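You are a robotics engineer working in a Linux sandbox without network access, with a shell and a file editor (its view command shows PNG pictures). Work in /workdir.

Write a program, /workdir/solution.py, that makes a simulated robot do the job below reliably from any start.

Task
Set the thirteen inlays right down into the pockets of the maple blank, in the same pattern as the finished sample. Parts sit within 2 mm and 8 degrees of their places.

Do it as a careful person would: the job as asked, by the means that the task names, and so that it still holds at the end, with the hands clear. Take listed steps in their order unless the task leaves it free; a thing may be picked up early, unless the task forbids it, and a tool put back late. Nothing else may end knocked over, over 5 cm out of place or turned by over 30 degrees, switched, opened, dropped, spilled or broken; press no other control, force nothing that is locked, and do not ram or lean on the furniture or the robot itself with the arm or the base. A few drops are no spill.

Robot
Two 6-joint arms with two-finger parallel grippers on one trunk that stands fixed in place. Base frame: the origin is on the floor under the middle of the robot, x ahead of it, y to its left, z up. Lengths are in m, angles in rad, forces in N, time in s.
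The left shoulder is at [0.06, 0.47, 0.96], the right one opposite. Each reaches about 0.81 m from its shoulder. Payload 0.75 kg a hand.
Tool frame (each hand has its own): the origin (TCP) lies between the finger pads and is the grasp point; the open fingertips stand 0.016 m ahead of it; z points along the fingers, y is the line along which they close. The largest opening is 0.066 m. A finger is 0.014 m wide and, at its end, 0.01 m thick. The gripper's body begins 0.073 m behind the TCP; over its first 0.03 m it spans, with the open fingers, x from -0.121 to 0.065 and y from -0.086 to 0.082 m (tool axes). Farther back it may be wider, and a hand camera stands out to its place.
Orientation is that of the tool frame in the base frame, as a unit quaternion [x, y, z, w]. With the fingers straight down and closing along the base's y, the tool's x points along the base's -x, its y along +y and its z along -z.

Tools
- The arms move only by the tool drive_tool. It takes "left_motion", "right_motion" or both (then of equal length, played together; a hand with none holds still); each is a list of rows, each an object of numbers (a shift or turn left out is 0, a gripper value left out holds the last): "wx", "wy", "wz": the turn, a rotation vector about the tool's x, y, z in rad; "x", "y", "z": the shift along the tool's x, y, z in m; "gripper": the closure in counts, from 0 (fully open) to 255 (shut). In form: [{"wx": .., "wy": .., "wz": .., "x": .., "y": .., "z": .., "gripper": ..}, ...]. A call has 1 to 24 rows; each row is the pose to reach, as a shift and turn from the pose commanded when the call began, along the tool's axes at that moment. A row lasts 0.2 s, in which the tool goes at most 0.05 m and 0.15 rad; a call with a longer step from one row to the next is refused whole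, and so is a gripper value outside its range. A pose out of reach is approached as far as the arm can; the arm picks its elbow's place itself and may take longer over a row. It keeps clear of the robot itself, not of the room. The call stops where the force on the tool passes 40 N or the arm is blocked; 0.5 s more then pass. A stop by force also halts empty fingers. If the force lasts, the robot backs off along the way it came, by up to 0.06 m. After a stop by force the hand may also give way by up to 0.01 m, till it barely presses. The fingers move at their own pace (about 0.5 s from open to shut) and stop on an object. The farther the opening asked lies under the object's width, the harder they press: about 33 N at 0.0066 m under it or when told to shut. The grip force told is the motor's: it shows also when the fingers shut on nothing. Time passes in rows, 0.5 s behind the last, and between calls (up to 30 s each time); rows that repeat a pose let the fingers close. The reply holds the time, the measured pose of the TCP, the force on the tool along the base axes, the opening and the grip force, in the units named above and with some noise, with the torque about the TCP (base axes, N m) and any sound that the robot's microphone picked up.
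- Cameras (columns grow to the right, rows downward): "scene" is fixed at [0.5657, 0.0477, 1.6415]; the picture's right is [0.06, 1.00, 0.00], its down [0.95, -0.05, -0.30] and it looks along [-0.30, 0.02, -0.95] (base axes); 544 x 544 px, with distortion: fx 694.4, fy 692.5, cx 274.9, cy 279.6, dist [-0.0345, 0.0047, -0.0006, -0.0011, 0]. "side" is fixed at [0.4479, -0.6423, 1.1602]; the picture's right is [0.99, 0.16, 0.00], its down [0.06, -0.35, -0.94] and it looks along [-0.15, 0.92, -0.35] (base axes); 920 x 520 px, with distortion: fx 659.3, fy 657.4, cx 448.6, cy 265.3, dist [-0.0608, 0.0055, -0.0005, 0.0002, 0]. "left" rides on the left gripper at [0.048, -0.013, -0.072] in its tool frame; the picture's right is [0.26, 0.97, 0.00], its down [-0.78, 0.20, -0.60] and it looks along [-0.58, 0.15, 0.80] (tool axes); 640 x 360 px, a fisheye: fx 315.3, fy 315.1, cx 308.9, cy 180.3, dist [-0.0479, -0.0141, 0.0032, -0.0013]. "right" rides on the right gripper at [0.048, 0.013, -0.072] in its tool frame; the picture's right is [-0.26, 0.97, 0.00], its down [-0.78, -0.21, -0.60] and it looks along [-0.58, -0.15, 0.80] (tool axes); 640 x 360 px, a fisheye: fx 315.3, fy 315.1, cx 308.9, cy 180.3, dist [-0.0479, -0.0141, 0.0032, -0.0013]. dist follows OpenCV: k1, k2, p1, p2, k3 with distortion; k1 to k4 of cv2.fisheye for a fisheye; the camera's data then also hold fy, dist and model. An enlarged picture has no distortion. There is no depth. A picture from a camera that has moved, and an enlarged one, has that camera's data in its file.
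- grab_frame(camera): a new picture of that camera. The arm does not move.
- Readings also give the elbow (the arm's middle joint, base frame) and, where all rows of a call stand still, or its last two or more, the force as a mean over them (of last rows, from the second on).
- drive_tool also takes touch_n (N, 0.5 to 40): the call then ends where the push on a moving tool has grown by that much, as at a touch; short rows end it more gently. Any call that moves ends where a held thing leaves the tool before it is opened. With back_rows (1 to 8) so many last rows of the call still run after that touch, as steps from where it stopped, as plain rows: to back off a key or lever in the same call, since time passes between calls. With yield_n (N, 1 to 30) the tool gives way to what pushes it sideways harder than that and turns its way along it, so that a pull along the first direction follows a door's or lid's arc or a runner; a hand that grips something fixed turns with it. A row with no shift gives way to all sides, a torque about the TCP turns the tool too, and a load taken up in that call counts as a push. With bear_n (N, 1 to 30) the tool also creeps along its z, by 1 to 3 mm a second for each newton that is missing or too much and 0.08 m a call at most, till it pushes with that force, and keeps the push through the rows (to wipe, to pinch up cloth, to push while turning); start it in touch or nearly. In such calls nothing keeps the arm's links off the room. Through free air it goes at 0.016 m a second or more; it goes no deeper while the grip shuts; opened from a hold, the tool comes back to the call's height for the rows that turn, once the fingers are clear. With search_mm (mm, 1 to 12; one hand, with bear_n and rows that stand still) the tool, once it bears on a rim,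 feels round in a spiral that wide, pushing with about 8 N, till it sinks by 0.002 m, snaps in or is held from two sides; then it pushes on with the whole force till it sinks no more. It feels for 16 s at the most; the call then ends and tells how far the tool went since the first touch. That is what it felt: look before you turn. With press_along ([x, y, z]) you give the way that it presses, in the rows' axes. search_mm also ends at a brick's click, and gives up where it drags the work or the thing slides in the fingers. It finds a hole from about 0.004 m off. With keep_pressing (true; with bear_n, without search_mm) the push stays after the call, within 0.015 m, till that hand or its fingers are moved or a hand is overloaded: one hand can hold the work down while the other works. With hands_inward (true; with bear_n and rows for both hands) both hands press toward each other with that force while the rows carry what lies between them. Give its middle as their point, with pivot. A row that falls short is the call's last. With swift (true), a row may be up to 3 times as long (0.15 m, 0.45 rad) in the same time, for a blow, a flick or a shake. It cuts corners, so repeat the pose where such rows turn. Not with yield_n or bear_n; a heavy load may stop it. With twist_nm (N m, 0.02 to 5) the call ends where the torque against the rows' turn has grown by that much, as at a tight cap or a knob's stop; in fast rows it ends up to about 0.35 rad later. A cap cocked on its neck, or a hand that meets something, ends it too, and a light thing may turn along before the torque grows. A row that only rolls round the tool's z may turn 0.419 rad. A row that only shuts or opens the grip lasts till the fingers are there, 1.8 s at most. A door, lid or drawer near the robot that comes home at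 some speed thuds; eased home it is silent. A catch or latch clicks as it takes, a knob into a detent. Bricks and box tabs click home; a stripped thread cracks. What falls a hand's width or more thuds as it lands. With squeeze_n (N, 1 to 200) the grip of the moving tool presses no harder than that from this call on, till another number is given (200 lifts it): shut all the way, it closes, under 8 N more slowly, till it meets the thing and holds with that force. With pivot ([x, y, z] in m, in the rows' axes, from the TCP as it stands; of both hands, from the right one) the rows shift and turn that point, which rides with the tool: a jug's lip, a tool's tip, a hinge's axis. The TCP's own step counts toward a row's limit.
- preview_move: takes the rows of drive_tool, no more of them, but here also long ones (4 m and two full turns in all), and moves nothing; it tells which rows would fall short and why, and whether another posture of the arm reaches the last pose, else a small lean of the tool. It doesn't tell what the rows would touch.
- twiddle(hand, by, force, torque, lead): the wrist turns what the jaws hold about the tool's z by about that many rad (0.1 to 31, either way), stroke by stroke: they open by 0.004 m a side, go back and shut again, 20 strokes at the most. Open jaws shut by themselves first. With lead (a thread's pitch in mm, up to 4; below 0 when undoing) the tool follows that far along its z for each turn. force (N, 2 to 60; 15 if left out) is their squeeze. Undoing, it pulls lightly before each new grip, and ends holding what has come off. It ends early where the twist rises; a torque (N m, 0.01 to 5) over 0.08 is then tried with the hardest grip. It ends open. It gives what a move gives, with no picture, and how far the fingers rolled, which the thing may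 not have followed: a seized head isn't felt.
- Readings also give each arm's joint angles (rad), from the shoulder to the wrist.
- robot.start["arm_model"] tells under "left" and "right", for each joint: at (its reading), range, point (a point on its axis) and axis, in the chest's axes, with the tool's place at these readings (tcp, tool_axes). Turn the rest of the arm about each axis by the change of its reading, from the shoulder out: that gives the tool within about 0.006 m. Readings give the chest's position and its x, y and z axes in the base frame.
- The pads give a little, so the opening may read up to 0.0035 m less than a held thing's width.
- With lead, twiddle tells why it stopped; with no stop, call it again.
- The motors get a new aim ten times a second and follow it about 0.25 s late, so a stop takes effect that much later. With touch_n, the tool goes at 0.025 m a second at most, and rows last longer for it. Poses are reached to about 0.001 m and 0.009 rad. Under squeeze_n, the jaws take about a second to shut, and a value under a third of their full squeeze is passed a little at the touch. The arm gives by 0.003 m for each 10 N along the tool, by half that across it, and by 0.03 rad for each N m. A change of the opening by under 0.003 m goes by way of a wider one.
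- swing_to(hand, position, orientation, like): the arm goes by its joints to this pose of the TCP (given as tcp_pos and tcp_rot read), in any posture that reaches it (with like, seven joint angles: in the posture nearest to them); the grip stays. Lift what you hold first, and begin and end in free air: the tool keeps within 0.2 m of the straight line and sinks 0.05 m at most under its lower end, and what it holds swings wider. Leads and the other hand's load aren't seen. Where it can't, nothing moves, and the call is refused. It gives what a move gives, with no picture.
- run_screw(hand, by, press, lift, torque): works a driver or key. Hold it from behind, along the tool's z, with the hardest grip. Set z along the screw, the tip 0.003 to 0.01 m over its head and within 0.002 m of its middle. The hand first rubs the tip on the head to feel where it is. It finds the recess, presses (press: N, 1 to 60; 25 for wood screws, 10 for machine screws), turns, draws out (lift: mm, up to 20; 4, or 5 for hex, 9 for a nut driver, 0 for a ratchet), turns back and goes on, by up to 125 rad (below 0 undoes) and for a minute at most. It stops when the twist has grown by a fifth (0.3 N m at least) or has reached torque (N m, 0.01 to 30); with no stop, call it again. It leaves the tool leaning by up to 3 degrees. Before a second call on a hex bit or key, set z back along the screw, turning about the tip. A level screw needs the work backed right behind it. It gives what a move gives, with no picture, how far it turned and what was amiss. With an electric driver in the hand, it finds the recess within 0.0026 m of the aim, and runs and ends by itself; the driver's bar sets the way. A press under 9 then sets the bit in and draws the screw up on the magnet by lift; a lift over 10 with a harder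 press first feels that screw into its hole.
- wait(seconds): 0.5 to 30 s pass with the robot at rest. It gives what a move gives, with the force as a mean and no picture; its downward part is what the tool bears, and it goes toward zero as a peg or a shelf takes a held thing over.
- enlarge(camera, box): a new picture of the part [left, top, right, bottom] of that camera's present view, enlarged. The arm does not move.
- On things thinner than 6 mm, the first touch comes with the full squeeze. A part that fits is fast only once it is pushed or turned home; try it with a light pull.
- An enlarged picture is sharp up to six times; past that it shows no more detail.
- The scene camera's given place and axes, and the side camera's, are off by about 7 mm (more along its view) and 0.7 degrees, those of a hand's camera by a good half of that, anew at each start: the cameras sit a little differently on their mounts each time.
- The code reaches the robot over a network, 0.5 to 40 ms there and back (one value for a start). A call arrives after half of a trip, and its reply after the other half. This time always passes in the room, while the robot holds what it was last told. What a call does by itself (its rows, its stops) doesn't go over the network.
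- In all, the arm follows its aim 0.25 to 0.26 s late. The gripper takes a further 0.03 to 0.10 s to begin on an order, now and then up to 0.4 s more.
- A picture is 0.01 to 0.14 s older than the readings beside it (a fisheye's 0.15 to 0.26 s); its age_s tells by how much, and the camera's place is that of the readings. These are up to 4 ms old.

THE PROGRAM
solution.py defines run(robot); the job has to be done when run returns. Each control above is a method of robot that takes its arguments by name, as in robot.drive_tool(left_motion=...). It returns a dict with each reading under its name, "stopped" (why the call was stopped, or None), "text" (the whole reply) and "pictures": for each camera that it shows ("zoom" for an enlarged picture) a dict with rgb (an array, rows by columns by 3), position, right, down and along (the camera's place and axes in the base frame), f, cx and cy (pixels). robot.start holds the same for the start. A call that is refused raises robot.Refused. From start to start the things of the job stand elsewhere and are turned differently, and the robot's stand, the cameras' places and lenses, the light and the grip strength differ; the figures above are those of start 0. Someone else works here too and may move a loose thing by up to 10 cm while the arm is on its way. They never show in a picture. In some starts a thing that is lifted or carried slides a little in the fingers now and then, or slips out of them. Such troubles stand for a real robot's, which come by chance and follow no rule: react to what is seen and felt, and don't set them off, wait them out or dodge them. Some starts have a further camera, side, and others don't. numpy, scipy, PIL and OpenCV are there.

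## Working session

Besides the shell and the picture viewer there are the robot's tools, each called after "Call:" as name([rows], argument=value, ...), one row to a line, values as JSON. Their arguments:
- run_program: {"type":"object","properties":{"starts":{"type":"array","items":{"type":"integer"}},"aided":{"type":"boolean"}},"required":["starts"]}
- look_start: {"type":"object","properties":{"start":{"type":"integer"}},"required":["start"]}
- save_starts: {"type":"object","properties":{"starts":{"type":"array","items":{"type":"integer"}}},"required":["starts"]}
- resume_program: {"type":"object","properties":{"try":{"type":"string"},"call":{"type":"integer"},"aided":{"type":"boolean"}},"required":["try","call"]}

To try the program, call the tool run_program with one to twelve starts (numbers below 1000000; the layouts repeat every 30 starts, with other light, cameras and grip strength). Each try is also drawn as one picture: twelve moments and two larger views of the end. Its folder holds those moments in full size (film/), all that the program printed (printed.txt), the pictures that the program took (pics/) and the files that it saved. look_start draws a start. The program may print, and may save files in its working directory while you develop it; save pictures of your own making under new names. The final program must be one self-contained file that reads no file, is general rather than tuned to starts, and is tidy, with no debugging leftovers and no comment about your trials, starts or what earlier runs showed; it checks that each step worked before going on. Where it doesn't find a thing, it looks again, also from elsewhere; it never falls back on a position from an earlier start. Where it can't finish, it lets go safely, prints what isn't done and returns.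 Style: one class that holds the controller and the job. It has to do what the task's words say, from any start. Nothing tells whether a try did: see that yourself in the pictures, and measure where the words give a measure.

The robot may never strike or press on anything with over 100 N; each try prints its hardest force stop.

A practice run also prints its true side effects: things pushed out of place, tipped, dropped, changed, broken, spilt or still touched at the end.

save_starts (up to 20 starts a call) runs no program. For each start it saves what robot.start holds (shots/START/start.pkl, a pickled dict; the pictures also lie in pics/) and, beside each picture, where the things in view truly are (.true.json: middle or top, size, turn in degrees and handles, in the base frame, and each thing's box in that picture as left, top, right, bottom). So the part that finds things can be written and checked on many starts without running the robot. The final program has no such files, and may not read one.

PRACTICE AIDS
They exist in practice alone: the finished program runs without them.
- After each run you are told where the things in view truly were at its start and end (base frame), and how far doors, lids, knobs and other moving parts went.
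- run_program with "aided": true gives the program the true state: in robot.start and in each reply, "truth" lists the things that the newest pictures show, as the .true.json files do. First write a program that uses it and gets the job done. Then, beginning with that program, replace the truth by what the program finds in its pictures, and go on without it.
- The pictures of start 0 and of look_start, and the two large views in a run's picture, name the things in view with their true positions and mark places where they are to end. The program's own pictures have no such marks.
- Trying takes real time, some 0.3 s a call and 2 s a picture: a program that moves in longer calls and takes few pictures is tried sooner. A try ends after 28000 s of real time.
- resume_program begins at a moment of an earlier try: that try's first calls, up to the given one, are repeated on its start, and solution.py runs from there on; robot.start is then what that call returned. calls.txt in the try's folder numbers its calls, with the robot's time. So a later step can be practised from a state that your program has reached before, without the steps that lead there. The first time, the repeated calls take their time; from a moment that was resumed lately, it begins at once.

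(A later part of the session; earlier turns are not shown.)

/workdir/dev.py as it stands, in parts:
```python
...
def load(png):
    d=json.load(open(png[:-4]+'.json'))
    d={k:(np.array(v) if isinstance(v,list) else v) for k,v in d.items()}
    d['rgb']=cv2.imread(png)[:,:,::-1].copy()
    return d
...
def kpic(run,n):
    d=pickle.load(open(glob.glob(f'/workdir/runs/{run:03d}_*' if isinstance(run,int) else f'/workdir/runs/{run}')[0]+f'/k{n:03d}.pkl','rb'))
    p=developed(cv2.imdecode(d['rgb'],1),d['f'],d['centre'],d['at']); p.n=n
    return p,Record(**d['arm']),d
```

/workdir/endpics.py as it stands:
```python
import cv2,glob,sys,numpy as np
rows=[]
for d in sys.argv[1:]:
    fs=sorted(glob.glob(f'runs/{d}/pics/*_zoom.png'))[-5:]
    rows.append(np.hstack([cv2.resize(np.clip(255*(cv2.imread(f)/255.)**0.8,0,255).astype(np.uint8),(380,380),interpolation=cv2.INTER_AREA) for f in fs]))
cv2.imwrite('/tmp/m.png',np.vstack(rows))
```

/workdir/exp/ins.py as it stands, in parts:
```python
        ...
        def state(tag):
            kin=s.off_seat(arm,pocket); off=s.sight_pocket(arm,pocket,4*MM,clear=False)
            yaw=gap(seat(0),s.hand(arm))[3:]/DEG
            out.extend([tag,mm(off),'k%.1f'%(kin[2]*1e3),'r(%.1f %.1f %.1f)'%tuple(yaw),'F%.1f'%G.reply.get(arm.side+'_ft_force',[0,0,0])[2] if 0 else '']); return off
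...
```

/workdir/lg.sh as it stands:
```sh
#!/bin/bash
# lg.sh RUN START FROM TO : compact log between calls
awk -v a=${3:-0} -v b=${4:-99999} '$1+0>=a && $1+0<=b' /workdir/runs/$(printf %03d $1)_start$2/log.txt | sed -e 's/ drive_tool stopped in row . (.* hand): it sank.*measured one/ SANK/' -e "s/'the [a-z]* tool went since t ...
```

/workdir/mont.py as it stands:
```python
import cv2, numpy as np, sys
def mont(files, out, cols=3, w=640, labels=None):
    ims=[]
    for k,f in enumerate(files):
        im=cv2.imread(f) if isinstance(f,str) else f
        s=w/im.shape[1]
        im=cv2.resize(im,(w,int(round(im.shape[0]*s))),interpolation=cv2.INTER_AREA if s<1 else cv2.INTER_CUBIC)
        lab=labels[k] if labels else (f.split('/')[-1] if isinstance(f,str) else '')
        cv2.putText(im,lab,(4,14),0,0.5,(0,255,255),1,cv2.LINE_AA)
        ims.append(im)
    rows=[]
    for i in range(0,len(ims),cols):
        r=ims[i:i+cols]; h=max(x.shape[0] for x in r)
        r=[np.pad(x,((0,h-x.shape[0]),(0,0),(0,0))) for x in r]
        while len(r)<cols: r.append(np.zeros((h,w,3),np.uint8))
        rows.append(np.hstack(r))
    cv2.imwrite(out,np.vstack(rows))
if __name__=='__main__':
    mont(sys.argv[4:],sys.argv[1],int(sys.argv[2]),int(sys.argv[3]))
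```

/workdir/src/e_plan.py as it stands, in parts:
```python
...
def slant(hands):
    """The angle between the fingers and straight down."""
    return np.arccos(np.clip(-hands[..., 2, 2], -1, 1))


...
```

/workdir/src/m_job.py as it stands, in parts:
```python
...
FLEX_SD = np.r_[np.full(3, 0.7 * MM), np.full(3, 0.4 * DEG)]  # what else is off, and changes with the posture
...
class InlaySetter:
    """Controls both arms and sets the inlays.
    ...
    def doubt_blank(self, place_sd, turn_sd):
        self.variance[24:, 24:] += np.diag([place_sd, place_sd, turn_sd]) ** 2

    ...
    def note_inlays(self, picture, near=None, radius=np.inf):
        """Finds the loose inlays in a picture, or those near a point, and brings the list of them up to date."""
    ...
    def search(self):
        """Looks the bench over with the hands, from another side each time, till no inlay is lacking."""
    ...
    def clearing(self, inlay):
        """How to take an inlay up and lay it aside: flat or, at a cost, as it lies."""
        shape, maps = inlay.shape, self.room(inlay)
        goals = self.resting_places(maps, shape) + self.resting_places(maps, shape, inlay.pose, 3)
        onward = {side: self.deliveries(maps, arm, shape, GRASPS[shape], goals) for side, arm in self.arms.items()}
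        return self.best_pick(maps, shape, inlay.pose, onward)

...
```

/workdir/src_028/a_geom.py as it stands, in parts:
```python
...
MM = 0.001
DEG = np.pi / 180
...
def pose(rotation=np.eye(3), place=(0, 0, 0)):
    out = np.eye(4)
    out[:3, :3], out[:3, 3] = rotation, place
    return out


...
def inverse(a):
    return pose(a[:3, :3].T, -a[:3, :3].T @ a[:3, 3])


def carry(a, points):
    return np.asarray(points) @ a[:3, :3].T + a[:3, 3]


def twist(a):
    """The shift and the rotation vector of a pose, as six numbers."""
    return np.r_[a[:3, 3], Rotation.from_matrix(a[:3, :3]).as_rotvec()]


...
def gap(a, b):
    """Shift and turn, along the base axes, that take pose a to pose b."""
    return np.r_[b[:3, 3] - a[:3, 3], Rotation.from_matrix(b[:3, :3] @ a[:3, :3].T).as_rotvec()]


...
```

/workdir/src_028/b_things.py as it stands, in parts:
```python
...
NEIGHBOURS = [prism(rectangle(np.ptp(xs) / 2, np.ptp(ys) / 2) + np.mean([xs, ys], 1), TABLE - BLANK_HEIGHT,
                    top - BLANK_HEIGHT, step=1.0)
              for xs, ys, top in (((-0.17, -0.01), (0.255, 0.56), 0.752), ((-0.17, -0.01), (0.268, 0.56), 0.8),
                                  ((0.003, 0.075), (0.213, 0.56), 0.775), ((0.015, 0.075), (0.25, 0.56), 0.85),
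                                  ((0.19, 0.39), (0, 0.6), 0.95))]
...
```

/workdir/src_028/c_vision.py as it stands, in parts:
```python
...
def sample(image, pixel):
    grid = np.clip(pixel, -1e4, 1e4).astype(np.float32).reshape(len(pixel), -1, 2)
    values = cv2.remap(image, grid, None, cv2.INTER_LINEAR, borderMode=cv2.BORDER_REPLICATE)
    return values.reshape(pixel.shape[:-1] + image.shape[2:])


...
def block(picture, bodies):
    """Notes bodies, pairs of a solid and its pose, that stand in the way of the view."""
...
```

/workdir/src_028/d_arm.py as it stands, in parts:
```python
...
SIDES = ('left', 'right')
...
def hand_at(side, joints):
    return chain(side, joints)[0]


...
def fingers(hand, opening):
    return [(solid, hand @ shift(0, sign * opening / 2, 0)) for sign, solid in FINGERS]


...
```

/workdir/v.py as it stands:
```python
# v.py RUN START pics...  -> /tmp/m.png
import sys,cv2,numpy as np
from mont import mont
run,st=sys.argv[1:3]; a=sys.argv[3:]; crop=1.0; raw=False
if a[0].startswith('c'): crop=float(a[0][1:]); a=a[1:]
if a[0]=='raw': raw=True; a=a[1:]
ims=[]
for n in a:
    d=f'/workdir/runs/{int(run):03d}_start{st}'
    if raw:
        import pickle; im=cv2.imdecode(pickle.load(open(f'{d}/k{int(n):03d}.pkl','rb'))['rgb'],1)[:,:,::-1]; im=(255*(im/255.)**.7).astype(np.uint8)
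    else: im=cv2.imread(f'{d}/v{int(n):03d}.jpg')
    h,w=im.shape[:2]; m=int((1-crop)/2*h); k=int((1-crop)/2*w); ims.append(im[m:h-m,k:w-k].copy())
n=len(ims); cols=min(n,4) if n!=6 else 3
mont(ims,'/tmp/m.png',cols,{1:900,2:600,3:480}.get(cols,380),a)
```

```bash
cd /workdir; ./lg.sh 29 322 424 660 | grep -v "found pic.*\(teal\|black\|purple\|arrow\)\|survey\|overview\|blank pic" | cut -c1-130
```

```text
 424 888 ASKEW ('red', 'dot') 5 (1.7 -1.1 6.2)
 425 889 fingers 24.0 -> 24.0 hand (609.5 9.2 798.7)
 428 896 OUT 5 pic 114 s0.70 c1.00 n36 [-0.4 0.4 -0.2 |-5.9 -5.2 -0.1]
 430 899 OUT 5 pic 115 s0.70 c1.00 n31 [-0.4 0.4 -1.3 |-3.2 -7.1 -0.2]
 435 910 OUT 5 pic 116 s0.18 c0.96 n56 [-2.3 -1.6 -0.9 |4.8 -5.3 -0.1]
 435 910 MISHAP the red dot does not sit in its pocket
 447 916 found pic 117 red dot (603.8 4.7 794.7) t41 y-167 s0.95
 447 916 found pic 117 red dot (506.4 60.3 753.5) t0 y170 s0.84
 447 916 clearing dot (603.8 4.7 794.7) t41 cost 2.9 right w12 slant 58 roll -10 t0
 450 932 found pic 118 red dot (597.4 3.1 794.6) t37 y157 s0.75
 450 932 clearing dot (597.4 3.1 794.6) t37 cost 1.5 right w12 slant 48 roll -18 t0
 450 932 clearing dot (597.4 3.1 794.6) t37 cost 0.7 right w12 slant 49 roll 10 t0
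 450 932 clearing bar (605.4 -12.0 789.5) t0 cost inf
 450 932 NEIGHBOUR None
 450 932 clearing dot (597.4 3.1 794.6) t37 cost 1.5 right w12 slant 48 roll -18 t0
 452 945 track pic 119 s0.83 c1.00 n34 [2.8 0.6 -1.4 |0.1 -1.3 -0.1] z 793.2
 459 955 track pic 120 s0.87 c1.00 n36 [1.3 0.6 -1.0 |-0.2 -0.0 -0.4] z 792.2
 465 963 track pic 121 s0.83 c1.00 n33 [0.2 0.7 -0.2 |-0.2 -0.2 -0.9] z 792.1
 471 971 track pic 122 s0.83 c1.00 n34 [0.4 -0.7 -0.2 |-0.0 -0.1 -1.6] z 791.9
 472 972 fingers 0.0 -> 0.0 hand (604.8 3.9 795.8)
 473 973 fingers 23.0 -> 21.6 hand (607.3 1.6 797.8)
 473 973 MISHAP the fingers did not close on the red dot as they should
 485 978 found pic 123 red dot (608.3 6.2 794.7) t43 y-172 s0.95
 485 978 found pic 123 red dot (506.5 60.3 753.5) t0 y170 s0.84
 485 978 clearing dot (608.3 6.2 794.7) t43 cost 2.6 right w12 slant 45 roll -8 t0
 488 991 found pic 124 red dot (600.2 4.5 794.7) t39 y-165 s0.76
 488 991 clearing dot (600.2 4.5 794.7) t39 cost 1.9 right w12 slant 43 roll -17 t0
 488 991 clearing dot (600.2 4.5 794.7) t39 cost 0.7 right w12 slant 51 roll -1 t0
 488 991 clearing bar (605.4 -12.0 789.5) t0 cost inf
 488 991 NEIGHBOUR None
 488 991 clearing dot (600.2 4.5 794.7) t39 cost 1.9 right w12 slant 43 roll -17 t0
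 490 1000 track pic 125 s0.85 c0.99 n35 [5.8 -0.9 -1.2 |1.0 -5.8 0.1] z 793.4
 497 1011 track pic 126 s0.71 c0.98 n38 [1.4 0.9 -0.9 |-0.2 0.0 -0.8] z 792.5
 503 1019 track pic 127 s0.80 c0.95 n37 [0.6 1.3 -0.4 |-0.0 0.2 -1.4] z 792.1
 509 1027 track pic 128 s0.78 c0.95 n37 [1.8 1.0 -0.2 |-0.1 0.1 -0.1] z 791.9
 510 1028 fingers 0.0 -> 0.0 hand (609.3 6.9 795.2)
 511 1029 fingers 26.0 -> 25.9 hand (617.2 0.5 797.8)
 511 1029 MISHAP the fingers did not close on the red dot as they should
 523 1034 assume blank [0.6183 0.0357 0.0489]
 523 1034 found pic 129 red dot (620.2 41.6 794.0) t90 y34 s0.76
 523 1034 found pic 129 red dot (506.5 60.2 753.5) t0 y170 s0.85
 523 1034 clearing dot (620.2 41.6 794.0) t90 cost 1.6 left w12 slant 36 roll 5 t14
 526 1049 found pic 130 red dot (615.1 44.8 794.0) t90 y35 s0.78
 526 1049 clearing dot (615.1 44.8 794.0) t90 cost 1.4 left w12 slant 36 roll 5 t14
 526 1049 NEIGHBOUR None
 526 1049 clearing dot (615.1 44.8 794.0) t90 cost 1.4 left w12 slant 36 roll 5 t14
 528 1055 track pic 131 s0.89 c1.00 n39 [0.3 1.3 -1.0 |0.1 0.0 0.2] z 793.0
 534 1063 track pic 132 s0.86 c0.99 n37 [-0.7 -0.5 -1.0 |0.0 0.0 -0.1] z 792.0
 540 1071 track pic 133 s0.84 c0.98 n38 [3.2 -1.1 -0.2 |0.0 0.0 0.2] z 791.8
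 546 1079 track pic 134 s0.87 c0.99 n37 [-0.2 -1.0 -0.3 |0.0 0.0 -0.1] z 791.5
 547 1080 fingers 0.0 -> 0.0 hand (617.7 40.0 793.3)
 548 1081 fingers 26.0 -> 26.0 hand (626.5 50.2 793.4)
 548 1081 MISHAP the fingers did not close on the red dot as they should
 560 1087 found pic 135 red dot (620.4 30.6 794.0) t90 y40 s0.84
 560 1087 found pic 135 red dot (506.4 60.4 753.5) t0 y170 s0.82
 560 1087 clearing dot (620.4 30.6 794.0) t90 cost 1.7 left w12 slant 42 roll 5 t14
 563 1104 found pic 136 red dot (615.5 33.7 794.0) t90 y-139 s0.74
 563 1104 clearing dot (615.5 33.7 794.0) t90 cost 1.5 left w12 slant 42 roll -5 t14
 563 1104 NEIGHBOUR None
 563 1104 clearing dot (615.5 33.7 794.0) t90 cost 1.5 left w12 slant 42 roll -5 t14
 565 1113 track pic 137 s0.79 c1.00 n38 [-0.3 1.2 -1.0 |0.0 0.0 -0.3] z 793.0
 568 1117 track pic 138 s0.79 c1.00 n34 [0.3 -1.0 -1.1 |0.0 0.0 -0.2] z 791.9
 574 1125 track pic 139 s0.78 c1.00 n34 [1.4 -0.6 -0.4 |0.0 0.0 0.0] z 791.5
 578 1130 track pic 140 s0.80 c1.00 n33 [-1.0 1.4 -0.5 |0.0 0.0 -0.2] z 791.0
 579 1131 fingers 0.0 -> 0.1 hand (617.4 33.8 792.2)
 580 1132 fingers 26.0 -> 25.5 hand (612.9 29.3 791.5)
 580 1132 MISHAP the fingers did not close on the red dot as they should
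 592 1137 found pic 141 red dot (625.9 30.6 794.0) t90 y-138 s0.91
 592 1137 found pic 141 red dot (506.7 60.2 753.5) t0 y150 s0.84
 592 1137 clearing dot (625.9 30.6 794.0) t90 cost 1.7 left w12 slant 42 roll -5 t14
 595 1154 found pic 142 red dot (621.2 34.7 794.0) t90 y43 s0.82
 595 1154 clearing dot (621.2 34.7 794.0) t90 cost 1.6 left w12 slant 36 roll 5 t14
 595 1154 NEIGHBOUR None
 595 1154 clearing dot (621.2 34.7 794.0) t90 cost 1.6 left w12 slant 36 roll 5 t14
 597 1162 track pic 143 s0.84 c1.00 n39 [-1.9 0.5 -1.0 |0.0 0.1 -0.2] z 793.0
 600 1166 track pic 144 s0.89 c0.99 n27 [-0.9 0.3 -1.2 |0.1 0.0 0.7] z 791.8
 606 1174 track pic 145 s0.78 c0.99 n40 [4.0 -2.9 -0.1 |-0.0 -0.0 -0.3] z 791.8
 612 1182 track pic 146 s0.81 c0.99 n39 [0.6 -0.3 -0.3 |0.0 0.0 -0.0] z 791.5
 613 1183 fingers 0.0 -> 0.1 hand (621.1 34.2 792.8)
 614 1184 fingers 26.0 -> 25.9 hand (624.9 38.0 794.2)
 614 1184 MISHAP the fingers did not close on the red dot as they should
 626 1189 found pic 147 red dot (623.9 28.2 794.0) t90 y41 s0.86
 626 1189 found pic 147 red dot (506.6 60.3 753.5) t0 y150 s0.85
 626 1189 clearing dot (623.9 28.2 794.0) t90 cost 1.7 left w12 slant 42 roll 5 t14
 629 1204 found pic 148 red dot (617.6 34.0 794.0) t90 y42 s0.88
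 629 1204 clearing dot (617.6 34.0 794.0) t90 cost 1.5 left w12 slant 36 roll 5 t14
 629 1204 NEIGHBOUR None
 629 1204 clearing dot (617.6 34.0 794.0) t90 cost 1.5 left w12 slant 36 roll 5 t14
 631 1212 track pic 149 s0.83 c0.99 n39 [-0.4 0.2 -0.9 |0.0 0.0 0.7] z 793.1
 634 1215 track pic 150 s0.84 c0.99 n38 [1.7 -2.1 -0.6 |0.0 0.0 0.2] z 792.5
 639 1222 track pic 151 s0.87 c0.99 n36 [-0.0 -1.1 -0.5 |0.0 0.0 0.0] z 792.0
 640 1223 fingers 0.0 -> 0.0 hand (618.8 32.9 793.9)
 641 1224 fingers 26.0 -> 25.6 hand (621.6 37.1 794.3)
 641 1224 MISHAP the fingers did not close on the red dot as they should
 653 1229 found pic 152 red dot (624.1 29.2 794.0) t90 y50 s0.93
 653 1229 found pic 152 red dot (506.5 60.3 753.5) t0 y150 s0.85
 653 1229 clearing dot (624.1 29.2 794.0) t90 cost 1.7 left w12 slant 42 roll 5 t14
 656 1246 found pic 153 red dot (620.3 30.7 794.0) t90 y51 s0.79
 656 1246 clearing dot (620.3 30.7 794.0) t90 cost 1.6 left w12 slant 42 roll 5 t14
 656 1246 NEIGHBOUR None
 656 1246 clearing dot (620.3 30.7 794.0) t90 cost 1.6 left w12 slant 42 roll 5 t14
 658 1256 track pic 154 s0.78 c0.99 n40 [-1.3 2.1 -1.1 |0.0 0.0 0.4] z 792.9
```

```bash
cd /workdir; cat src/e_plan.py; sed -n 1,111p src/d_arm.py
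```

```text
# ---------------------------------------------------------------- room for the hand

MAP_CORNER, MAP_SIZE, MAP_MARGINS = np.array([0.0, -0.7]), (1000, 1400), (1, 3, 6)
BODY_BOXES = [((-30, 38), (-88, 88), (-135, -87)), ((-123, -26), (-28, 28), (-175, -100)),
              ((34, 67), (-28, 28), (-125, -80)), ((-42, 44), (-42, 42), (-260, -135))]
BODY_POINTS = np.array([(x, y, z) for xs, ys, zs in BODY_BOXES for z in zs
                        for x in np.linspace(*xs, 6) for y in np.linspace(*ys, 2 + (ys[1] - ys[0]) // 14)]) * MM
PAD_POINTS = np.array([(across * PAD_HALF_WIDTH, out * PAD_THICKNESS, -back * MM) for back in (0, 3, 6, 10, 14)
                       for across in (-1, -0.5, 0, 0.5, 1) for out in (0, 0.5, 1) if not back or abs(across) == 1])
SHANK_POINTS = np.array([(3.8 + across * min(5 + 0.34 * back, 28), out, -back) for back in (18, 24, 32, 42, 54, 70, 87)
                         for across in (-1, -0.5, 0, 0.5, 1) for out in (0, min(2 + 0.45 * back, 30))]) * MM


def on_both_fingers(points, opening):
    points = points + [0, opening / 2, 0]
    return np.vstack([points, points * [1, -1, 1]])


def hand_points(opening):
    return np.vstack([BODY_POINTS, on_both_fingers(np.vstack([PAD_POINTS, SHANK_POINTS]), opening)])


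def height_maps(things):
    """Maps of how high things, each given by its corners, stand on the table: one for each margin round them."""
    maps = np.full((len(MAP_MARGINS), *MAP_SIZE), TABLE, np.float32)
    for corners in sorted(things, key=lambda corners: corners[:, 2].max()):
        hull = cv2.convexHull(np.round((corners[:, :2] - MAP_CORNER) / MM)[:, ::-1].astype(np.int32))
        for heights, margin in zip(maps, MAP_MARGINS):
            cv2.fillConvexPoly(heights, hull, corners[:, 2].max())
            cv2.polylines(heights, [hull], True, corners[:, 2].max(), 2 * margin - 1)
    return maps


def intrusion(maps, hands, points):
    """How deep, at most, the points of a hand lie in each map, for each of the hand's poses."""
    places = points @ np.swapaxes(hands[:, :3, :3], 1, 2) + hands[:, None, :3, 3]
    cells = np.clip(np.round((places[..., :2] - MAP_CORNER) / MM).astype(int), 0, np.array(MAP_SIZE) - 1)
    return (maps[:, cells[..., 0], cells[..., 1]] - places[..., 2]).max(-1)


def crowding(maps, hands, width, opening):
    """A cost for how closely the hand, open or shut on that width, comes to things; infinite if it strikes them."""
    points = np.vstack([hand_points(opening), on_both_fingers(PAD_POINTS, width)])
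    tight, near, wide = np.maximum(intrusion(maps, hands, points), 0) / MM
    return np.where(tight < 2.5, 1.5 * tight + 0.3 * np.minimum(near, 4) + 0.1 * np.minimum(wide, 4), np.inf)


def box(outline, at, top):
    return np.c_[carry(at, np.c_[outline, np.zeros(len(outline))])[:, :2], np.full(len(outline), top)]


# ---------------------------------------------------------------- grasps

# The ways to pinch each shape from the side: the hand's heading in degrees, and a cost for pinching corners.
PINCHES = {'dot': [(0, 0)],
           'bar': [(0, 0), (90, 0.3)],
           'diamond': [(57.3, 0), (-57.3, 0), (0, 4), (90, 3)],
           'lozenge': [(90, 0), (39.3, 0.2), (-39.3, 0.2), (0, 4)],
           'arrow': [(90, 0), (-90, 0), (0, 1.2), (180, 1.2)]}
SPINS = {shape: np.array([about('z', 2 * np.pi * k / count) for k in range(count)])
         for shape, count in (('dot', 24), ('bar', 2), ('diamond', 2), ('lozenge', 2), ('arrow', 1))}
SYMMETRIES = {shape: np.concatenate([spins, spins @ about('y', np.pi)]) for shape, spins in SPINS.items()}
TOPPLING = {shape: np.arctan2((outline * side_normals(outline)).sum(1).min(), THICKNESS / 2)
            for shape, outline in OUTLINES.items()}


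def grasps_for(shape):
    """Poses of the hand in the inlay's frame, each with the width that it grips and a cost.

    The first kind leaves the part free that goes into the pocket. The second keeps the pads off the floor both
    when the inlay lies on its side and when it stands. The third holds it by its top and bottom. Rolling the
    hand off a grasp has a price, which is high where a finger could rise off the arrow's point.
    """
    rows, middle = [], shift(0, -3 * MM * (shape == 'arrow'), 0)
    for heading, cost in PINCHES[shape]:
        frame = (middle if abs(heading) == 90 else pose()) @ about('z', heading * DEG)
        along, across = ((OUTLINES[shape] - frame[:2, 3]) @ frame[:2, :2]).T
        width, pointed = np.ptp(across).round(4), shape == 'arrow' and abs(heading) != 90
        depths = ((3.5 * MM, 0, 0.1),) if pointed else ((1 * MM, 0, 0.1), (1 * MM, 1.5 * MM, 0.5))
        for lean in np.arange(-90, 91, 6) * DEG:
            way, rise, run = np.sign(lean), PAD_HALF_WIDTH * abs(np.sin(lean)), PAD_HALF_WIDTH * np.cos(lean)
            if abs(lean) < 62 * DEG:
                rows.append((frame @ leaning([way * rise, 0, rise + 0.3 * MM], 0, lean), width, cost))
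            for depth, back, extra in depths if abs(lean) > 28 * DEG else ():
                tip = [way * min(depth, (way * along).max() - 1.3 * MM - run), 0, max(-1 * MM, rise - 5.2 * MM)]
                rows.append((frame @ leaning(tip, 0, lean) @ shift(0, 0, -back), width, cost + extra))
    for way in np.arange(1 if shape == 'dot' else 24) * 15 * DEG:
        frame = middle @ about('z', way) @ about('x', np.pi / 2)
        overlap = -((OUTLINES[shape] - frame[:2, 3]) @ frame[:2, 2]).min()
        rows += [(frame @ shift(0, 0, -back), THICKNESS, cost) for back, cost in ((0, 0.5), (2.5 * MM, 1.3))
                 if overlap - back > 3.4 * MM]
    hands, widths, costs = map(np.array, zip(*rows))
    return Record(hands=hands, widths=widths, costs=costs,
                  roll_prices=np.where((widths > 20 * MM) & (shape == 'arrow'), 200, 18))


GRASPS = {shape: grasps_for(shape) for shape in OUTLINES}


def laid(shape, at, floor):
    """An inlay's pose, raised or lowered so that it touches a floor of this height."""
    return shift(0, 0, floor - lowest(shape, at)) @ at


def foot(at):
    """The middle of the lower face of an inlay that stands about upright."""
    return at[:3, 3] - THICKNESS / 2 * np.sign(at[2, 2]) * at[:3, 2]


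def slant(hands):
    """The angle between the fingers and straight down."""
    return np.arccos(np.clip(-hands[..., 2, 2], -1, 1))


def tipped(shape, poses, axes, angle):
    """An inlay's poses, each turned about its axis, with the lowest point kept at its height."""
    out = poses.copy()
    out[..., :3, :3] = Rotation.from_rotvec(axes * angle).as_matrix() @ poses[..., :3, :3]
    out[..., 2, 3] += lowest(shape, poses) - lowest(shape, out)
    return out


def backed_off(hand, distance):
    """A hand pose moved back along the way by which the fingers come over a thing: upward, along their pads."""
    return shift(distance * unit(UP - hand[:3, 1] * hand[2, 1])) @ hand


def unlike(shape, a, b):
    """The angle between two attitudes of an inlay, its symmetries aside."""
    traces = np.trace((inverse(a) @ b @ SYMMETRIES[shape])[:, :3, :3], axis1=1, axis2=2)
    return np.arccos(np.clip((traces.max() - 1) / 2, -1, 1))


def apart(one, other):
    return np.linalg.norm(one.pose[:3, 3] - other.pose[:3, 3])


def clashing(one, other):
    """Whether two sightings of inlays take up the same room, so that only one of them can be true."""
    core = carry(other.pose, SOLIDS[other.shape].points / 2)
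    return apart(one, other) < 12 * MM or clearance(SOLIDS[one.shape], one.pose, core).min() < 0


def on_blank(inlay):
    return inlay.pose[2, 3] > BLANK_HEIGHT


def kind_of(inlay):
    return inlay.colour, inlay.shape


def name(inlay):
    return ' '.join(kind_of(inlay))


def alike(one, other):
    return kind_of(one) == kind_of(other) and clashing(one, other)


# ---------------------------------------------------------------- the way into a pocket

def hooks_for(shape):
    """The ways to enter with one corner first: the tilt that dips it, and the direction into the pocket's corner."""
    outline = OUTLINES[shape]
    if shape == 'dot':
        ways = [(way, 1.2 * way) for way in ring(1, 12)]
    else:
        sides = np.stack([np.roll(outline, 1, 0) - outline, np.roll(outline, -1, 0) - outline], 1)
        ways = zip(unit(-np.linalg.inv(sides).sum(-1)), grown(outline, 1.0) - outline)
    return [Record(tilt=angle * np.r_[-down[1], down[0], 0], down=np.r_[down, 0], pull=np.r_[pull, 0], cost=cost)
            for down, pull in ways for angle, cost in ((13 * DEG, 0), (8 * DEG, 1))]


HOOKS = {shape: hooks_for(shape) for shape in OUTLINES}


def in_pocket(shape, tilt, aside=np.zeros(3), height=0.0):
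    """An inlay's pose in the frame of its seat: tilted, shifted aside, and this high over the pocket's floor."""
    return laid(shape, shift(aside - 5 * MM * UP) @ turn(tilt) @ shift(5 * MM * UP), height - THICKNESS / 2)


def way_in(shape, hook, last_tilt, aim, rows=np.arange(23)):
    """The poses, in the frame of its seat, through which an inlay is led into its pocket.

    It comes down tilted, dips one corner into the pocket, draws that against the walls and is righted there.
    Meanwhile it is led off by aim, because the soft arm slides outward when it bears on something.
    """
    shares = np.interp(rows, [1, 7, 19], [1.5, 1.2, 0])
    pulls = np.interp(rows, [7, 12, 18, 21], [-1.2, 2.5, 2.5, 0]) * MM
    leads = np.interp(rows, [5, 7, 18, 21], [0, 1, 1, 0])
    heights = np.interp(rows, [1, 5, 7, 12, 19], [12, 5, 1.5, 1.5, -2]) * MM
    tilts = last_tilt + np.outer(shares, hook.tilt - last_tilt)
    return np.array([in_pocket(shape, tilt, pull * hook.pull + lead * aim, height)
                     for tilt, pull, lead, height in zip(tilts, pulls, leads, heights)])
# ---------------------------------------------------------------- the arms

SIDES = ('left', 'right')
SHOULDERS = {'left': np.array([0.06, 0.47, 0.96]), 'right': np.array([0.06, -0.47, 0.96])}
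JOINT_SIGNS = {'left': np.array([-1, 1, 1, -1, 1, -1]), 'right': np.ones(6)}
UPPER_ARM, FOREARM, HAND = np.array([0.06, 0, 0.3]), 0.3, np.array([0, 0, 0.216])
TCP = shift(0, 0, -0.016)
LINKS = [('z', np.zeros(3)), ('y', UPPER_ARM), ('y', UP * FOREARM), ('z', np.zeros(3)), ('y', np.zeros(3)),
         ('z', HAND)]
SAG = np.array([0, 22, -8, 0, 15, 0]) / 1000            # where the joints rest, relative to their command
STICTION = np.array([4.2, 12, 7, 2.2, 2.5, 5.2]) / 1000  # how far they trail it while they move
WIDEST = 66 * MM


def chain(side, joints):
    """The hand's pose, and the shift and turn of the hand for a radian of each joint."""
    at, axes, points = shift(SHOULDERS[side]), [], []
    for (axis, link), angle in zip(LINKS, joints):
        axes.append(at[:3, 'xyz'.index(axis)])
        points.append(at[:3, 3])
        at = at @ about(axis, angle) @ shift(link)
    return at, np.c_[np.cross(axes, at[:3, 3] - np.array(points)), axes].T


def hand_at(side, joints):
    return chain(side, joints)[0]


def joints_for(side, hands):
    """The joint angles, elbow up, for hand poses; an elbow angle near 0.2 means that the pose is out of reach."""
    wrist = hands[..., :3, 3] - hands[..., :3, :3] @ HAND - SHOULDERS[side]
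    upper, kink = np.linalg.norm(UPPER_ARM), np.arctan2(UPPER_ARM[0], UPPER_ARM[2])
    bend = np.arccos(np.clip(((wrist ** 2).sum(-1) - upper ** 2 - FOREARM ** 2) / (2 * upper * FOREARM), -1, 1))
    waist = np.arctan2(wrist[..., 1], wrist[..., 0])
    shoulder = (np.arctan2(np.hypot(wrist[..., 0], wrist[..., 1]), wrist[..., 2]) - kink
                - np.arctan2(FOREARM * np.sin(bend), upper + FOREARM * np.cos(bend)))
    elbow = bend + kink
    forearm = Rotation.from_euler('ZY', np.stack([waist, shoulder + elbow], -1)).as_matrix()
    rest = np.swapaxes(forearm, -1, -2) @ hands[..., :3, :3]
    return np.stack([waist, shoulder, elbow, np.arctan2(rest[..., 1, 2], rest[..., 0, 2]),
                     np.arccos(np.clip(rest[..., 2, 2], -1, 1)), np.arctan2(rest[..., 2, 1], -rest[..., 2, 0])], -1)


def strain(joints):
    """How near postures come to the joints' limits or to a straight elbow or wrist; infinite if too near."""
    hard = np.array([[-1.9, -1.2, 0.48, -2.8, 0.3, -2.85], [1.9, 1.19, 2.8, 2.8, 2.05, 2.85]])
    soft = np.array([[-1.6, -0.9, 0.92, -2.2, 0.55, -2.3], [1.6, 1.05, 2.5, 2.2, 1.8, 2.3]])
    shares = np.maximum((joints[..., None, :] - soft) / (hard - soft), 0).max(-2)
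    return np.where(shares.max(-1) < 1, 1.2 * (shares ** 2).sum(-1), np.inf)


def joints_to(side, joints, place):
    """The posture with the same wrist angles that brings the fingertips nearest to a place, above all in height."""
    joints = np.array(joints)
    for _ in range(8):
        at, rates = chain(side, joints)
        miss = place - at[:3, 3]
        step = np.linalg.solve(rates[:3, :3].T @ rates[:3, :3] + 1e-3 * np.eye(3), rates[:3, :3].T @ miss)
        joints[:3] += np.clip(step, -0.3, 0.3)
        joints[2] = max(joints[2], 0.45)
        if np.abs(miss).max() < 0.3 * MM:
            break
    at, rates = chain(side, joints)
    joints[1] += (place[2] - at[2, 3]) / rates[2, 1]
    return joints


def outward(side, at):
    """The level direction from the shoulder to a pose."""
    return unit((at[:3, 3] - SHOULDERS[side]) * [1, 1, 0])


def between(a, b, share):
    return moved(a, gap(a, b) * share)


def leaning(place, heading, lean):
    """A hand pose whose fingers point down and lean toward the heading, with the camera on the side behind."""
    return shift(place) @ about('z', heading) @ about('y', np.pi - lean)


def taper(sign, *ends):
    """A part of a finger, between two sections: each gives its span in x and in y, and its z, in millimetres."""
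    return frustum(*(np.array([[x1, y0, z], [x1, y1, z], [x0, y1, z], [x0, y0, z]]) * [MM, sign * MM, MM]
                     for x0, x1, y0, y1, z in ends), step=1.0)


# The fingers as they look; their pads, which are what touches things, are blunter.
FINGER_SECTIONS = [((-1.2, 8.8, 0, 1.65, 0), (-18.1, 18.5, 4.3, 23.9, -50)),
                   ((-18, 19, 3.8, 80, -50), (-34, 25, 5, 80, -70))]
FINGERS = [(sign, taper(sign, *ends)) for sign in (-1, 1) for ends in FINGER_SECTIONS]
FINGER_RIM = np.array([[14.6, 15.0, -30], [8.8, 1.65, 0], [8.8, 0, 0], [-1.2, 0, 0], [-16.4, 3.9, -45]]) * MM
PAD_HALF_WIDTH, PAD_THICKNESS = 7 * MM, 10 * MM
CAMERA_MOUNTS = {'left': untwist([0.0484, -0.0127, -0.088, -0.5438, -0.4184, 1.2642]),
                 'right': untwist([0.0484, 0.0127, -0.088, -0.4483, -0.5823, 1.7592])}


def fingers(hand, opening):
    return [(solid, hand @ shift(0, sign * opening / 2, 0)) for sign, solid in FINGERS]


def finger_edges(opening):
    """The outline of the open fingertips, as the hand's camera sees it."""
    rows = []
    for sign in (-1, 1):
        rim = (FINGER_RIM + [0, opening / 2, 0]) * [1, sign, 1]
        for a, b, outward in zip(rim, rim[1:], ([1, 0, 0], [1, 0, 0], [0, -sign, 0], [0, -sign, 0])):
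            rows += [np.r_[point, unit(b - a), outward] for point in beads(a, b, 0.4 * MM)]
    points, tangents, outward = np.split(np.array(rows), 3, axis=1)
    ones = np.ones(len(points))
    return Record(points=points, tangents=tangents, outward=outward, brighter=ones, rim=ones > 0, blur=ones * 0.05 * MM)
```

```bash
cd /workdir; python3 v.py 29 322 118 119 122 130 131 134 
```

```text
(no output)
```

View /tmp/m.png

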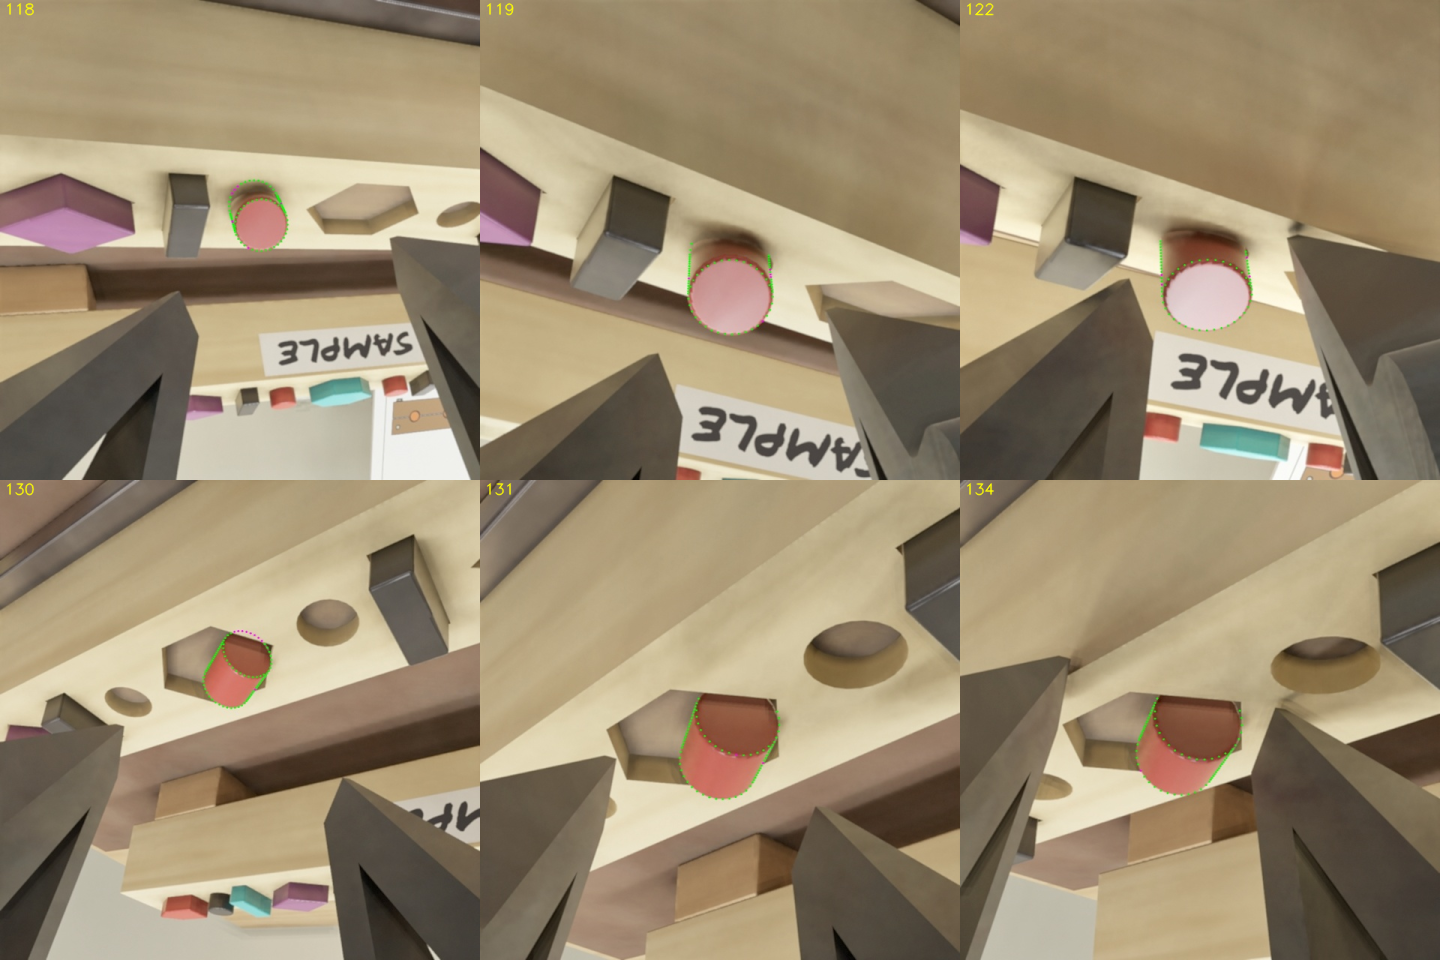

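```bash
cd /workdir; ./lg.sh 29 296 595 760 | grep -v "survey\|overview\|blank pic" | cut -c1-130 | head -60; python3 endpics.py 029_start296 029_start298 029_start294
```

```text
 602 1295 track pic 169 s0.90 c1.00 n97 [-0.9 2.0 -0.6 |0.1 -0.0 0.1] z 751.5
 604 1297 track pic 170 s0.91 c1.00 n97 [1.1 -0.7 0.2 |-0.0 -0.0 0.2] z 751.7
 605 1298 fingers 0.0 -> 13.1 hand (377.3 173.6 751.7)
 607 1305 ! drive_tool stopped in row 24 (left hand): the held thing left the tool; the commanded pose is now the measured one []
 607 1305 MISHAP the left arm stopped: stopped in row 24 (left hand): the held thing left the tool; the commanded pose is now the 
 628 1329 found pic 175 red arrow (526.4 180.7 746.5) t0 y-4 s0.90
 628 1329 SEARCHED 1 1 lacking set()
 628 1329 plan 12 red arrow (526.4 180.7 746.5) t0 y-4 s0.90 cost inf
 630 1340 found pic 176 red arrow (527.2 180.6 746.5) t0 y-4 s0.91
 630 1340 plan 12 red arrow (527.2 180.6 746.5) t0 y-4 s0.91 cost inf
 630 1340 MISHAP the red arrow cannot be reached
 639 1348 plan 12 red arrow (527.2 180.6 746.5) t0 y-4 s0.40 cost inf
 649 1366 found pic 180 red arrow (527.4 180.7 746.5) t0 y-5 s0.88
 651 1370 found pic 181 red arrow (526.1 180.3 746.5) t0 y-4 s0.92
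 656 1381 found pic 182 red arrow (526.1 177.3 746.5) t0 y-6 s0.90
 658 1385 found pic 183 red arrow (525.6 179.6 746.5) t0 y-5 s0.90
 666 1402 found pic 187 red arrow (524.5 172.5 746.5) t0 y-3 s0.94
 666 1402 SEARCHED 2 1 lacking {('red', 'arrow')}
 666 1402 plan 12 red arrow (524.5 172.5 746.5) t0 y-3 s0.94 cost inf
 670 1416 found pic 188 red arrow (527.4 181.1 746.5) t0 y-4 s0.90
 670 1416 plan 12 red arrow (527.4 181.1 746.5) t0 y-4 s0.90 cost inf
 670 1416 plan 12 red arrow (527.4 181.1 746.5) t0 y-4 s0.90 cost inf
 670 1416 plan 12 red arrow (527.4 181.1 746.5) t0 y-4 s0.90 cost inf
 670 1416 plan 12 red arrow (527.4 181.1 746.5) t0 y-4 s0.90 cost inf
 670 1416 MISHAP the red arrow cannot be reached
 679 1434 plan 12 red arrow (527.4 181.1 746.5) t0 y-4 s0.40 cost inf
 690 1455 found pic 192 red arrow (527.2 181.3 746.5) t0 y-4 s0.96
 692 1460 found pic 193 red arrow (527.9 180.0 746.5) t0 y-5 s0.91
 706 1489 SEARCHED 3 1 lacking {('red', 'arrow')}
 706 1489 plan 12 red arrow (527.9 180.0 746.5) t0 y-5 s0.91 cost inf
 710 1503 found pic 200 red arrow (527.3 181.6 746.5) t0 y-4 s0.91
 710 1503 plan 12 red arrow (527.3 181.6 746.5) t0 y-4 s0.91 cost inf
 710 1503 plan 12 red arrow (527.3 181.6 746.5) t0 y-4 s0.91 cost inf
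 710 1503 plan 12 red arrow (527.3 181.6 746.5) t0 y-4 s0.91 cost inf
 710 1503 plan 12 red arrow (527.3 181.6 746.5) t0 y-4 s0.91 cost inf
 710 1503 MISHAP the red arrow cannot be reached
 719 1522 plan 12 red arrow (527.3 181.6 746.5) t0 y-4 s0.40 cost inf
 722 1536 found pic 202 red arrow (526.9 179.8 746.5) t0 y-4 s0.83
 722 1536 plan 12 red arrow (526.9 179.8 746.5) t0 y-4 s0.83 cost inf
 722 1536 plan 12 red arrow (526.9 179.8 746.5) t0 y-4 s0.83 cost inf
 722 1536 plan 12 red arrow (526.9 179.8 746.5) t0 y-4 s0.83 cost inf
 722 1536 plan 12 red arrow (526.9 179.8 746.5) t0 y-4 s0.83 cost inf
 722 1536 MISHAP the red arrow cannot be reached
 731 1555 plan 12 red arrow (526.9 179.8 746.5) t0 y-4 s0.40 cost inf
 739 1568 found pic 205 red arrow (527.5 180.6 746.5) t0 y-2 s0.87
 741 1572 found pic 206 red arrow (528.1 175.3 747.4) t90 y6 s0.70
 743 1577 found pic 207 red arrow (526.8 180.5 746.5) t0 y-6 s0.83
 755 1603 found pic 212 red arrow (524.0 177.9 746.5) t0 y-6 s0.86
 757 1608 SEARCHED 4 1 lacking {('red', 'arrow')}
 757 1608 plan 12 red arrow (524.0 177.9 746.5) t0 y-6 s0.86 cost inf
```

View /tmp/m.png

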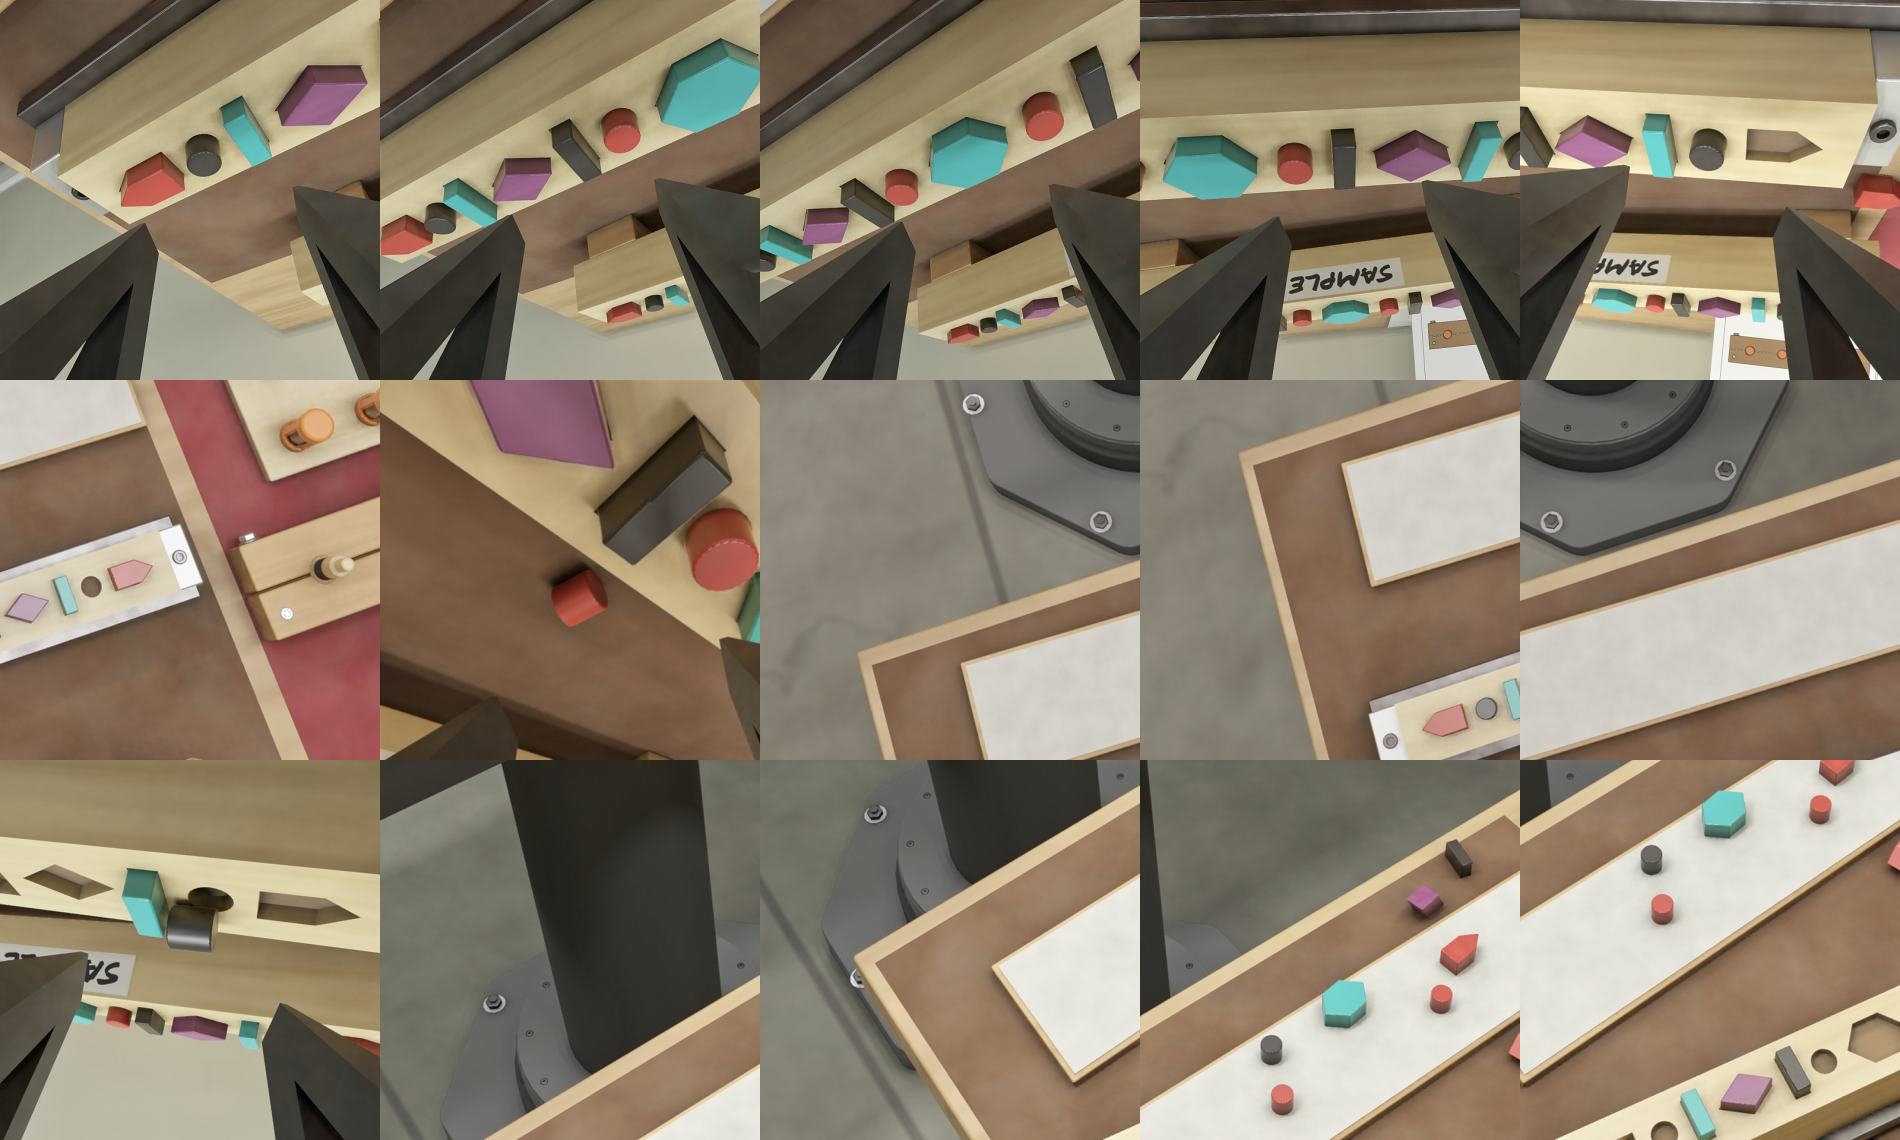

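```bash
cd /workdir; cat > t50.py <<'EOF'
from dev import *
import re
class R: start=pickle.load(open(f'/workdir/shots/22/start.pkl','rb'))
def ctx(run):
    casts={}; zeros={}; cols=None
    for l in open(f'runs/{run}/log.txt'):
        m=re.search(r'calibrated (\w+) cast \[\s*(\S+)\s+(\S+)\s*\] \[(.*?)\]',l)
        if m: casts[m.group(1)]=np.array([float(m.group(2)),float(m.group(3))]); zeros[m.group(1)]=np.array(m.group(4).split(),float)*DEG
        m=re.search(r'sample \d+ (\w{13}) ',l)
        if m: cols=[dict(r='red',b='black',t='teal',p='purple')[c] for c in m.group(1)]
    return casts,zeros,cols
def job(run,n):
    casts,zeros,cols=ctx(run)
    j=InlaySetter(R); j.colours=cols
    p,a,d=kpic(run,n); j.state[24:]=twist(d['blank'])[[0,1,5]]; j.bench=d['bench']; j.board=d['board']; j.sample=d['sample']; j.done=d['done']; j.loose=[]
    for s in SIDES: j.state[j.arms[s].zeros]=zeros[s]
    arm=j.arms[a.side]; arm.mount=a.mount; arm.joints=a.joints; arm.opening=a.opening
    H=p.at@inverse(a.mount); j.state[arm.flex]=gap(hand_at(a.side,a.joints+j.state[arm.zeros]),H)
    j.variance[:]=0; j.variance[arm.flex,arm.flex]=np.diag(FLEX_SD**2)*4; j.doubt_blank(1*MM,.3*DEG)
    p.cast=casts[a.side]; block(p,fingers(H,a.opening))
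    return j,arm,p
if __name__=='__main__':
    j,arm,p=job('029_start296',176)
    x,=j.note_inlays(p)
    print('blank',twist(j.blank)[[0,1,5]],'bench',twist(j.bench)[[0,1,5]],'rel',carry(inverse(j.bench),x.pose[:3,3]),'sample',carry(inverse(j.bench),j.sample[:3,3]))
    def desc(p): return '%.1f'%p.cost+(' %s w%.0f sl%.0f'%(p.arm.side,p.width*1e3,slant(p.hand)/DEG) if np.isfinite(p.cost) else '')
    print('all',desc(j.clearing(x)))
    keep=list(NEIGHBOURS)
    for k in range(len(keep)):
        NEIGHBOURS[:]=keep[:k]+keep[k+1:]; print('without',k,desc(j.clearing(x)))
    NEIGHBOURS[:]=keep
    s=j.sample; j.sample=None; print('no sample',desc(j.clearing(x))); j.sample=s
    for d in (-18,-32,-45):
        j.state[24]+=d*MM; print('slide',d,desc(j.clearing(x))); j.state[24]-=d*MM
    for d in (-18,-32):
        j.state[25]+=d*MM; print('slide y',d,desc(j.clearing(x))); j.state[25]-=d*MM
EOF
python3 t50.py; python3 v.py 29 296 175 176 180 181 192 205
```

```text
blank [ 0.4573 -0.0201 -0.0012] bench [ 0.4559 -0.0203 -0.0021] rel [ 0.0709  0.201  -0.0415] sample [0.1294 0.0446 0.02  ]
all inf
without 0 inf
without 1 inf
without 2 inf
without 3 inf
without 4 inf
no sample 0.4 left w14 sl6
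slide -18 inf
slide -32 inf
slide -45 inf
slide y -18 inf
slide y -32 inf
```

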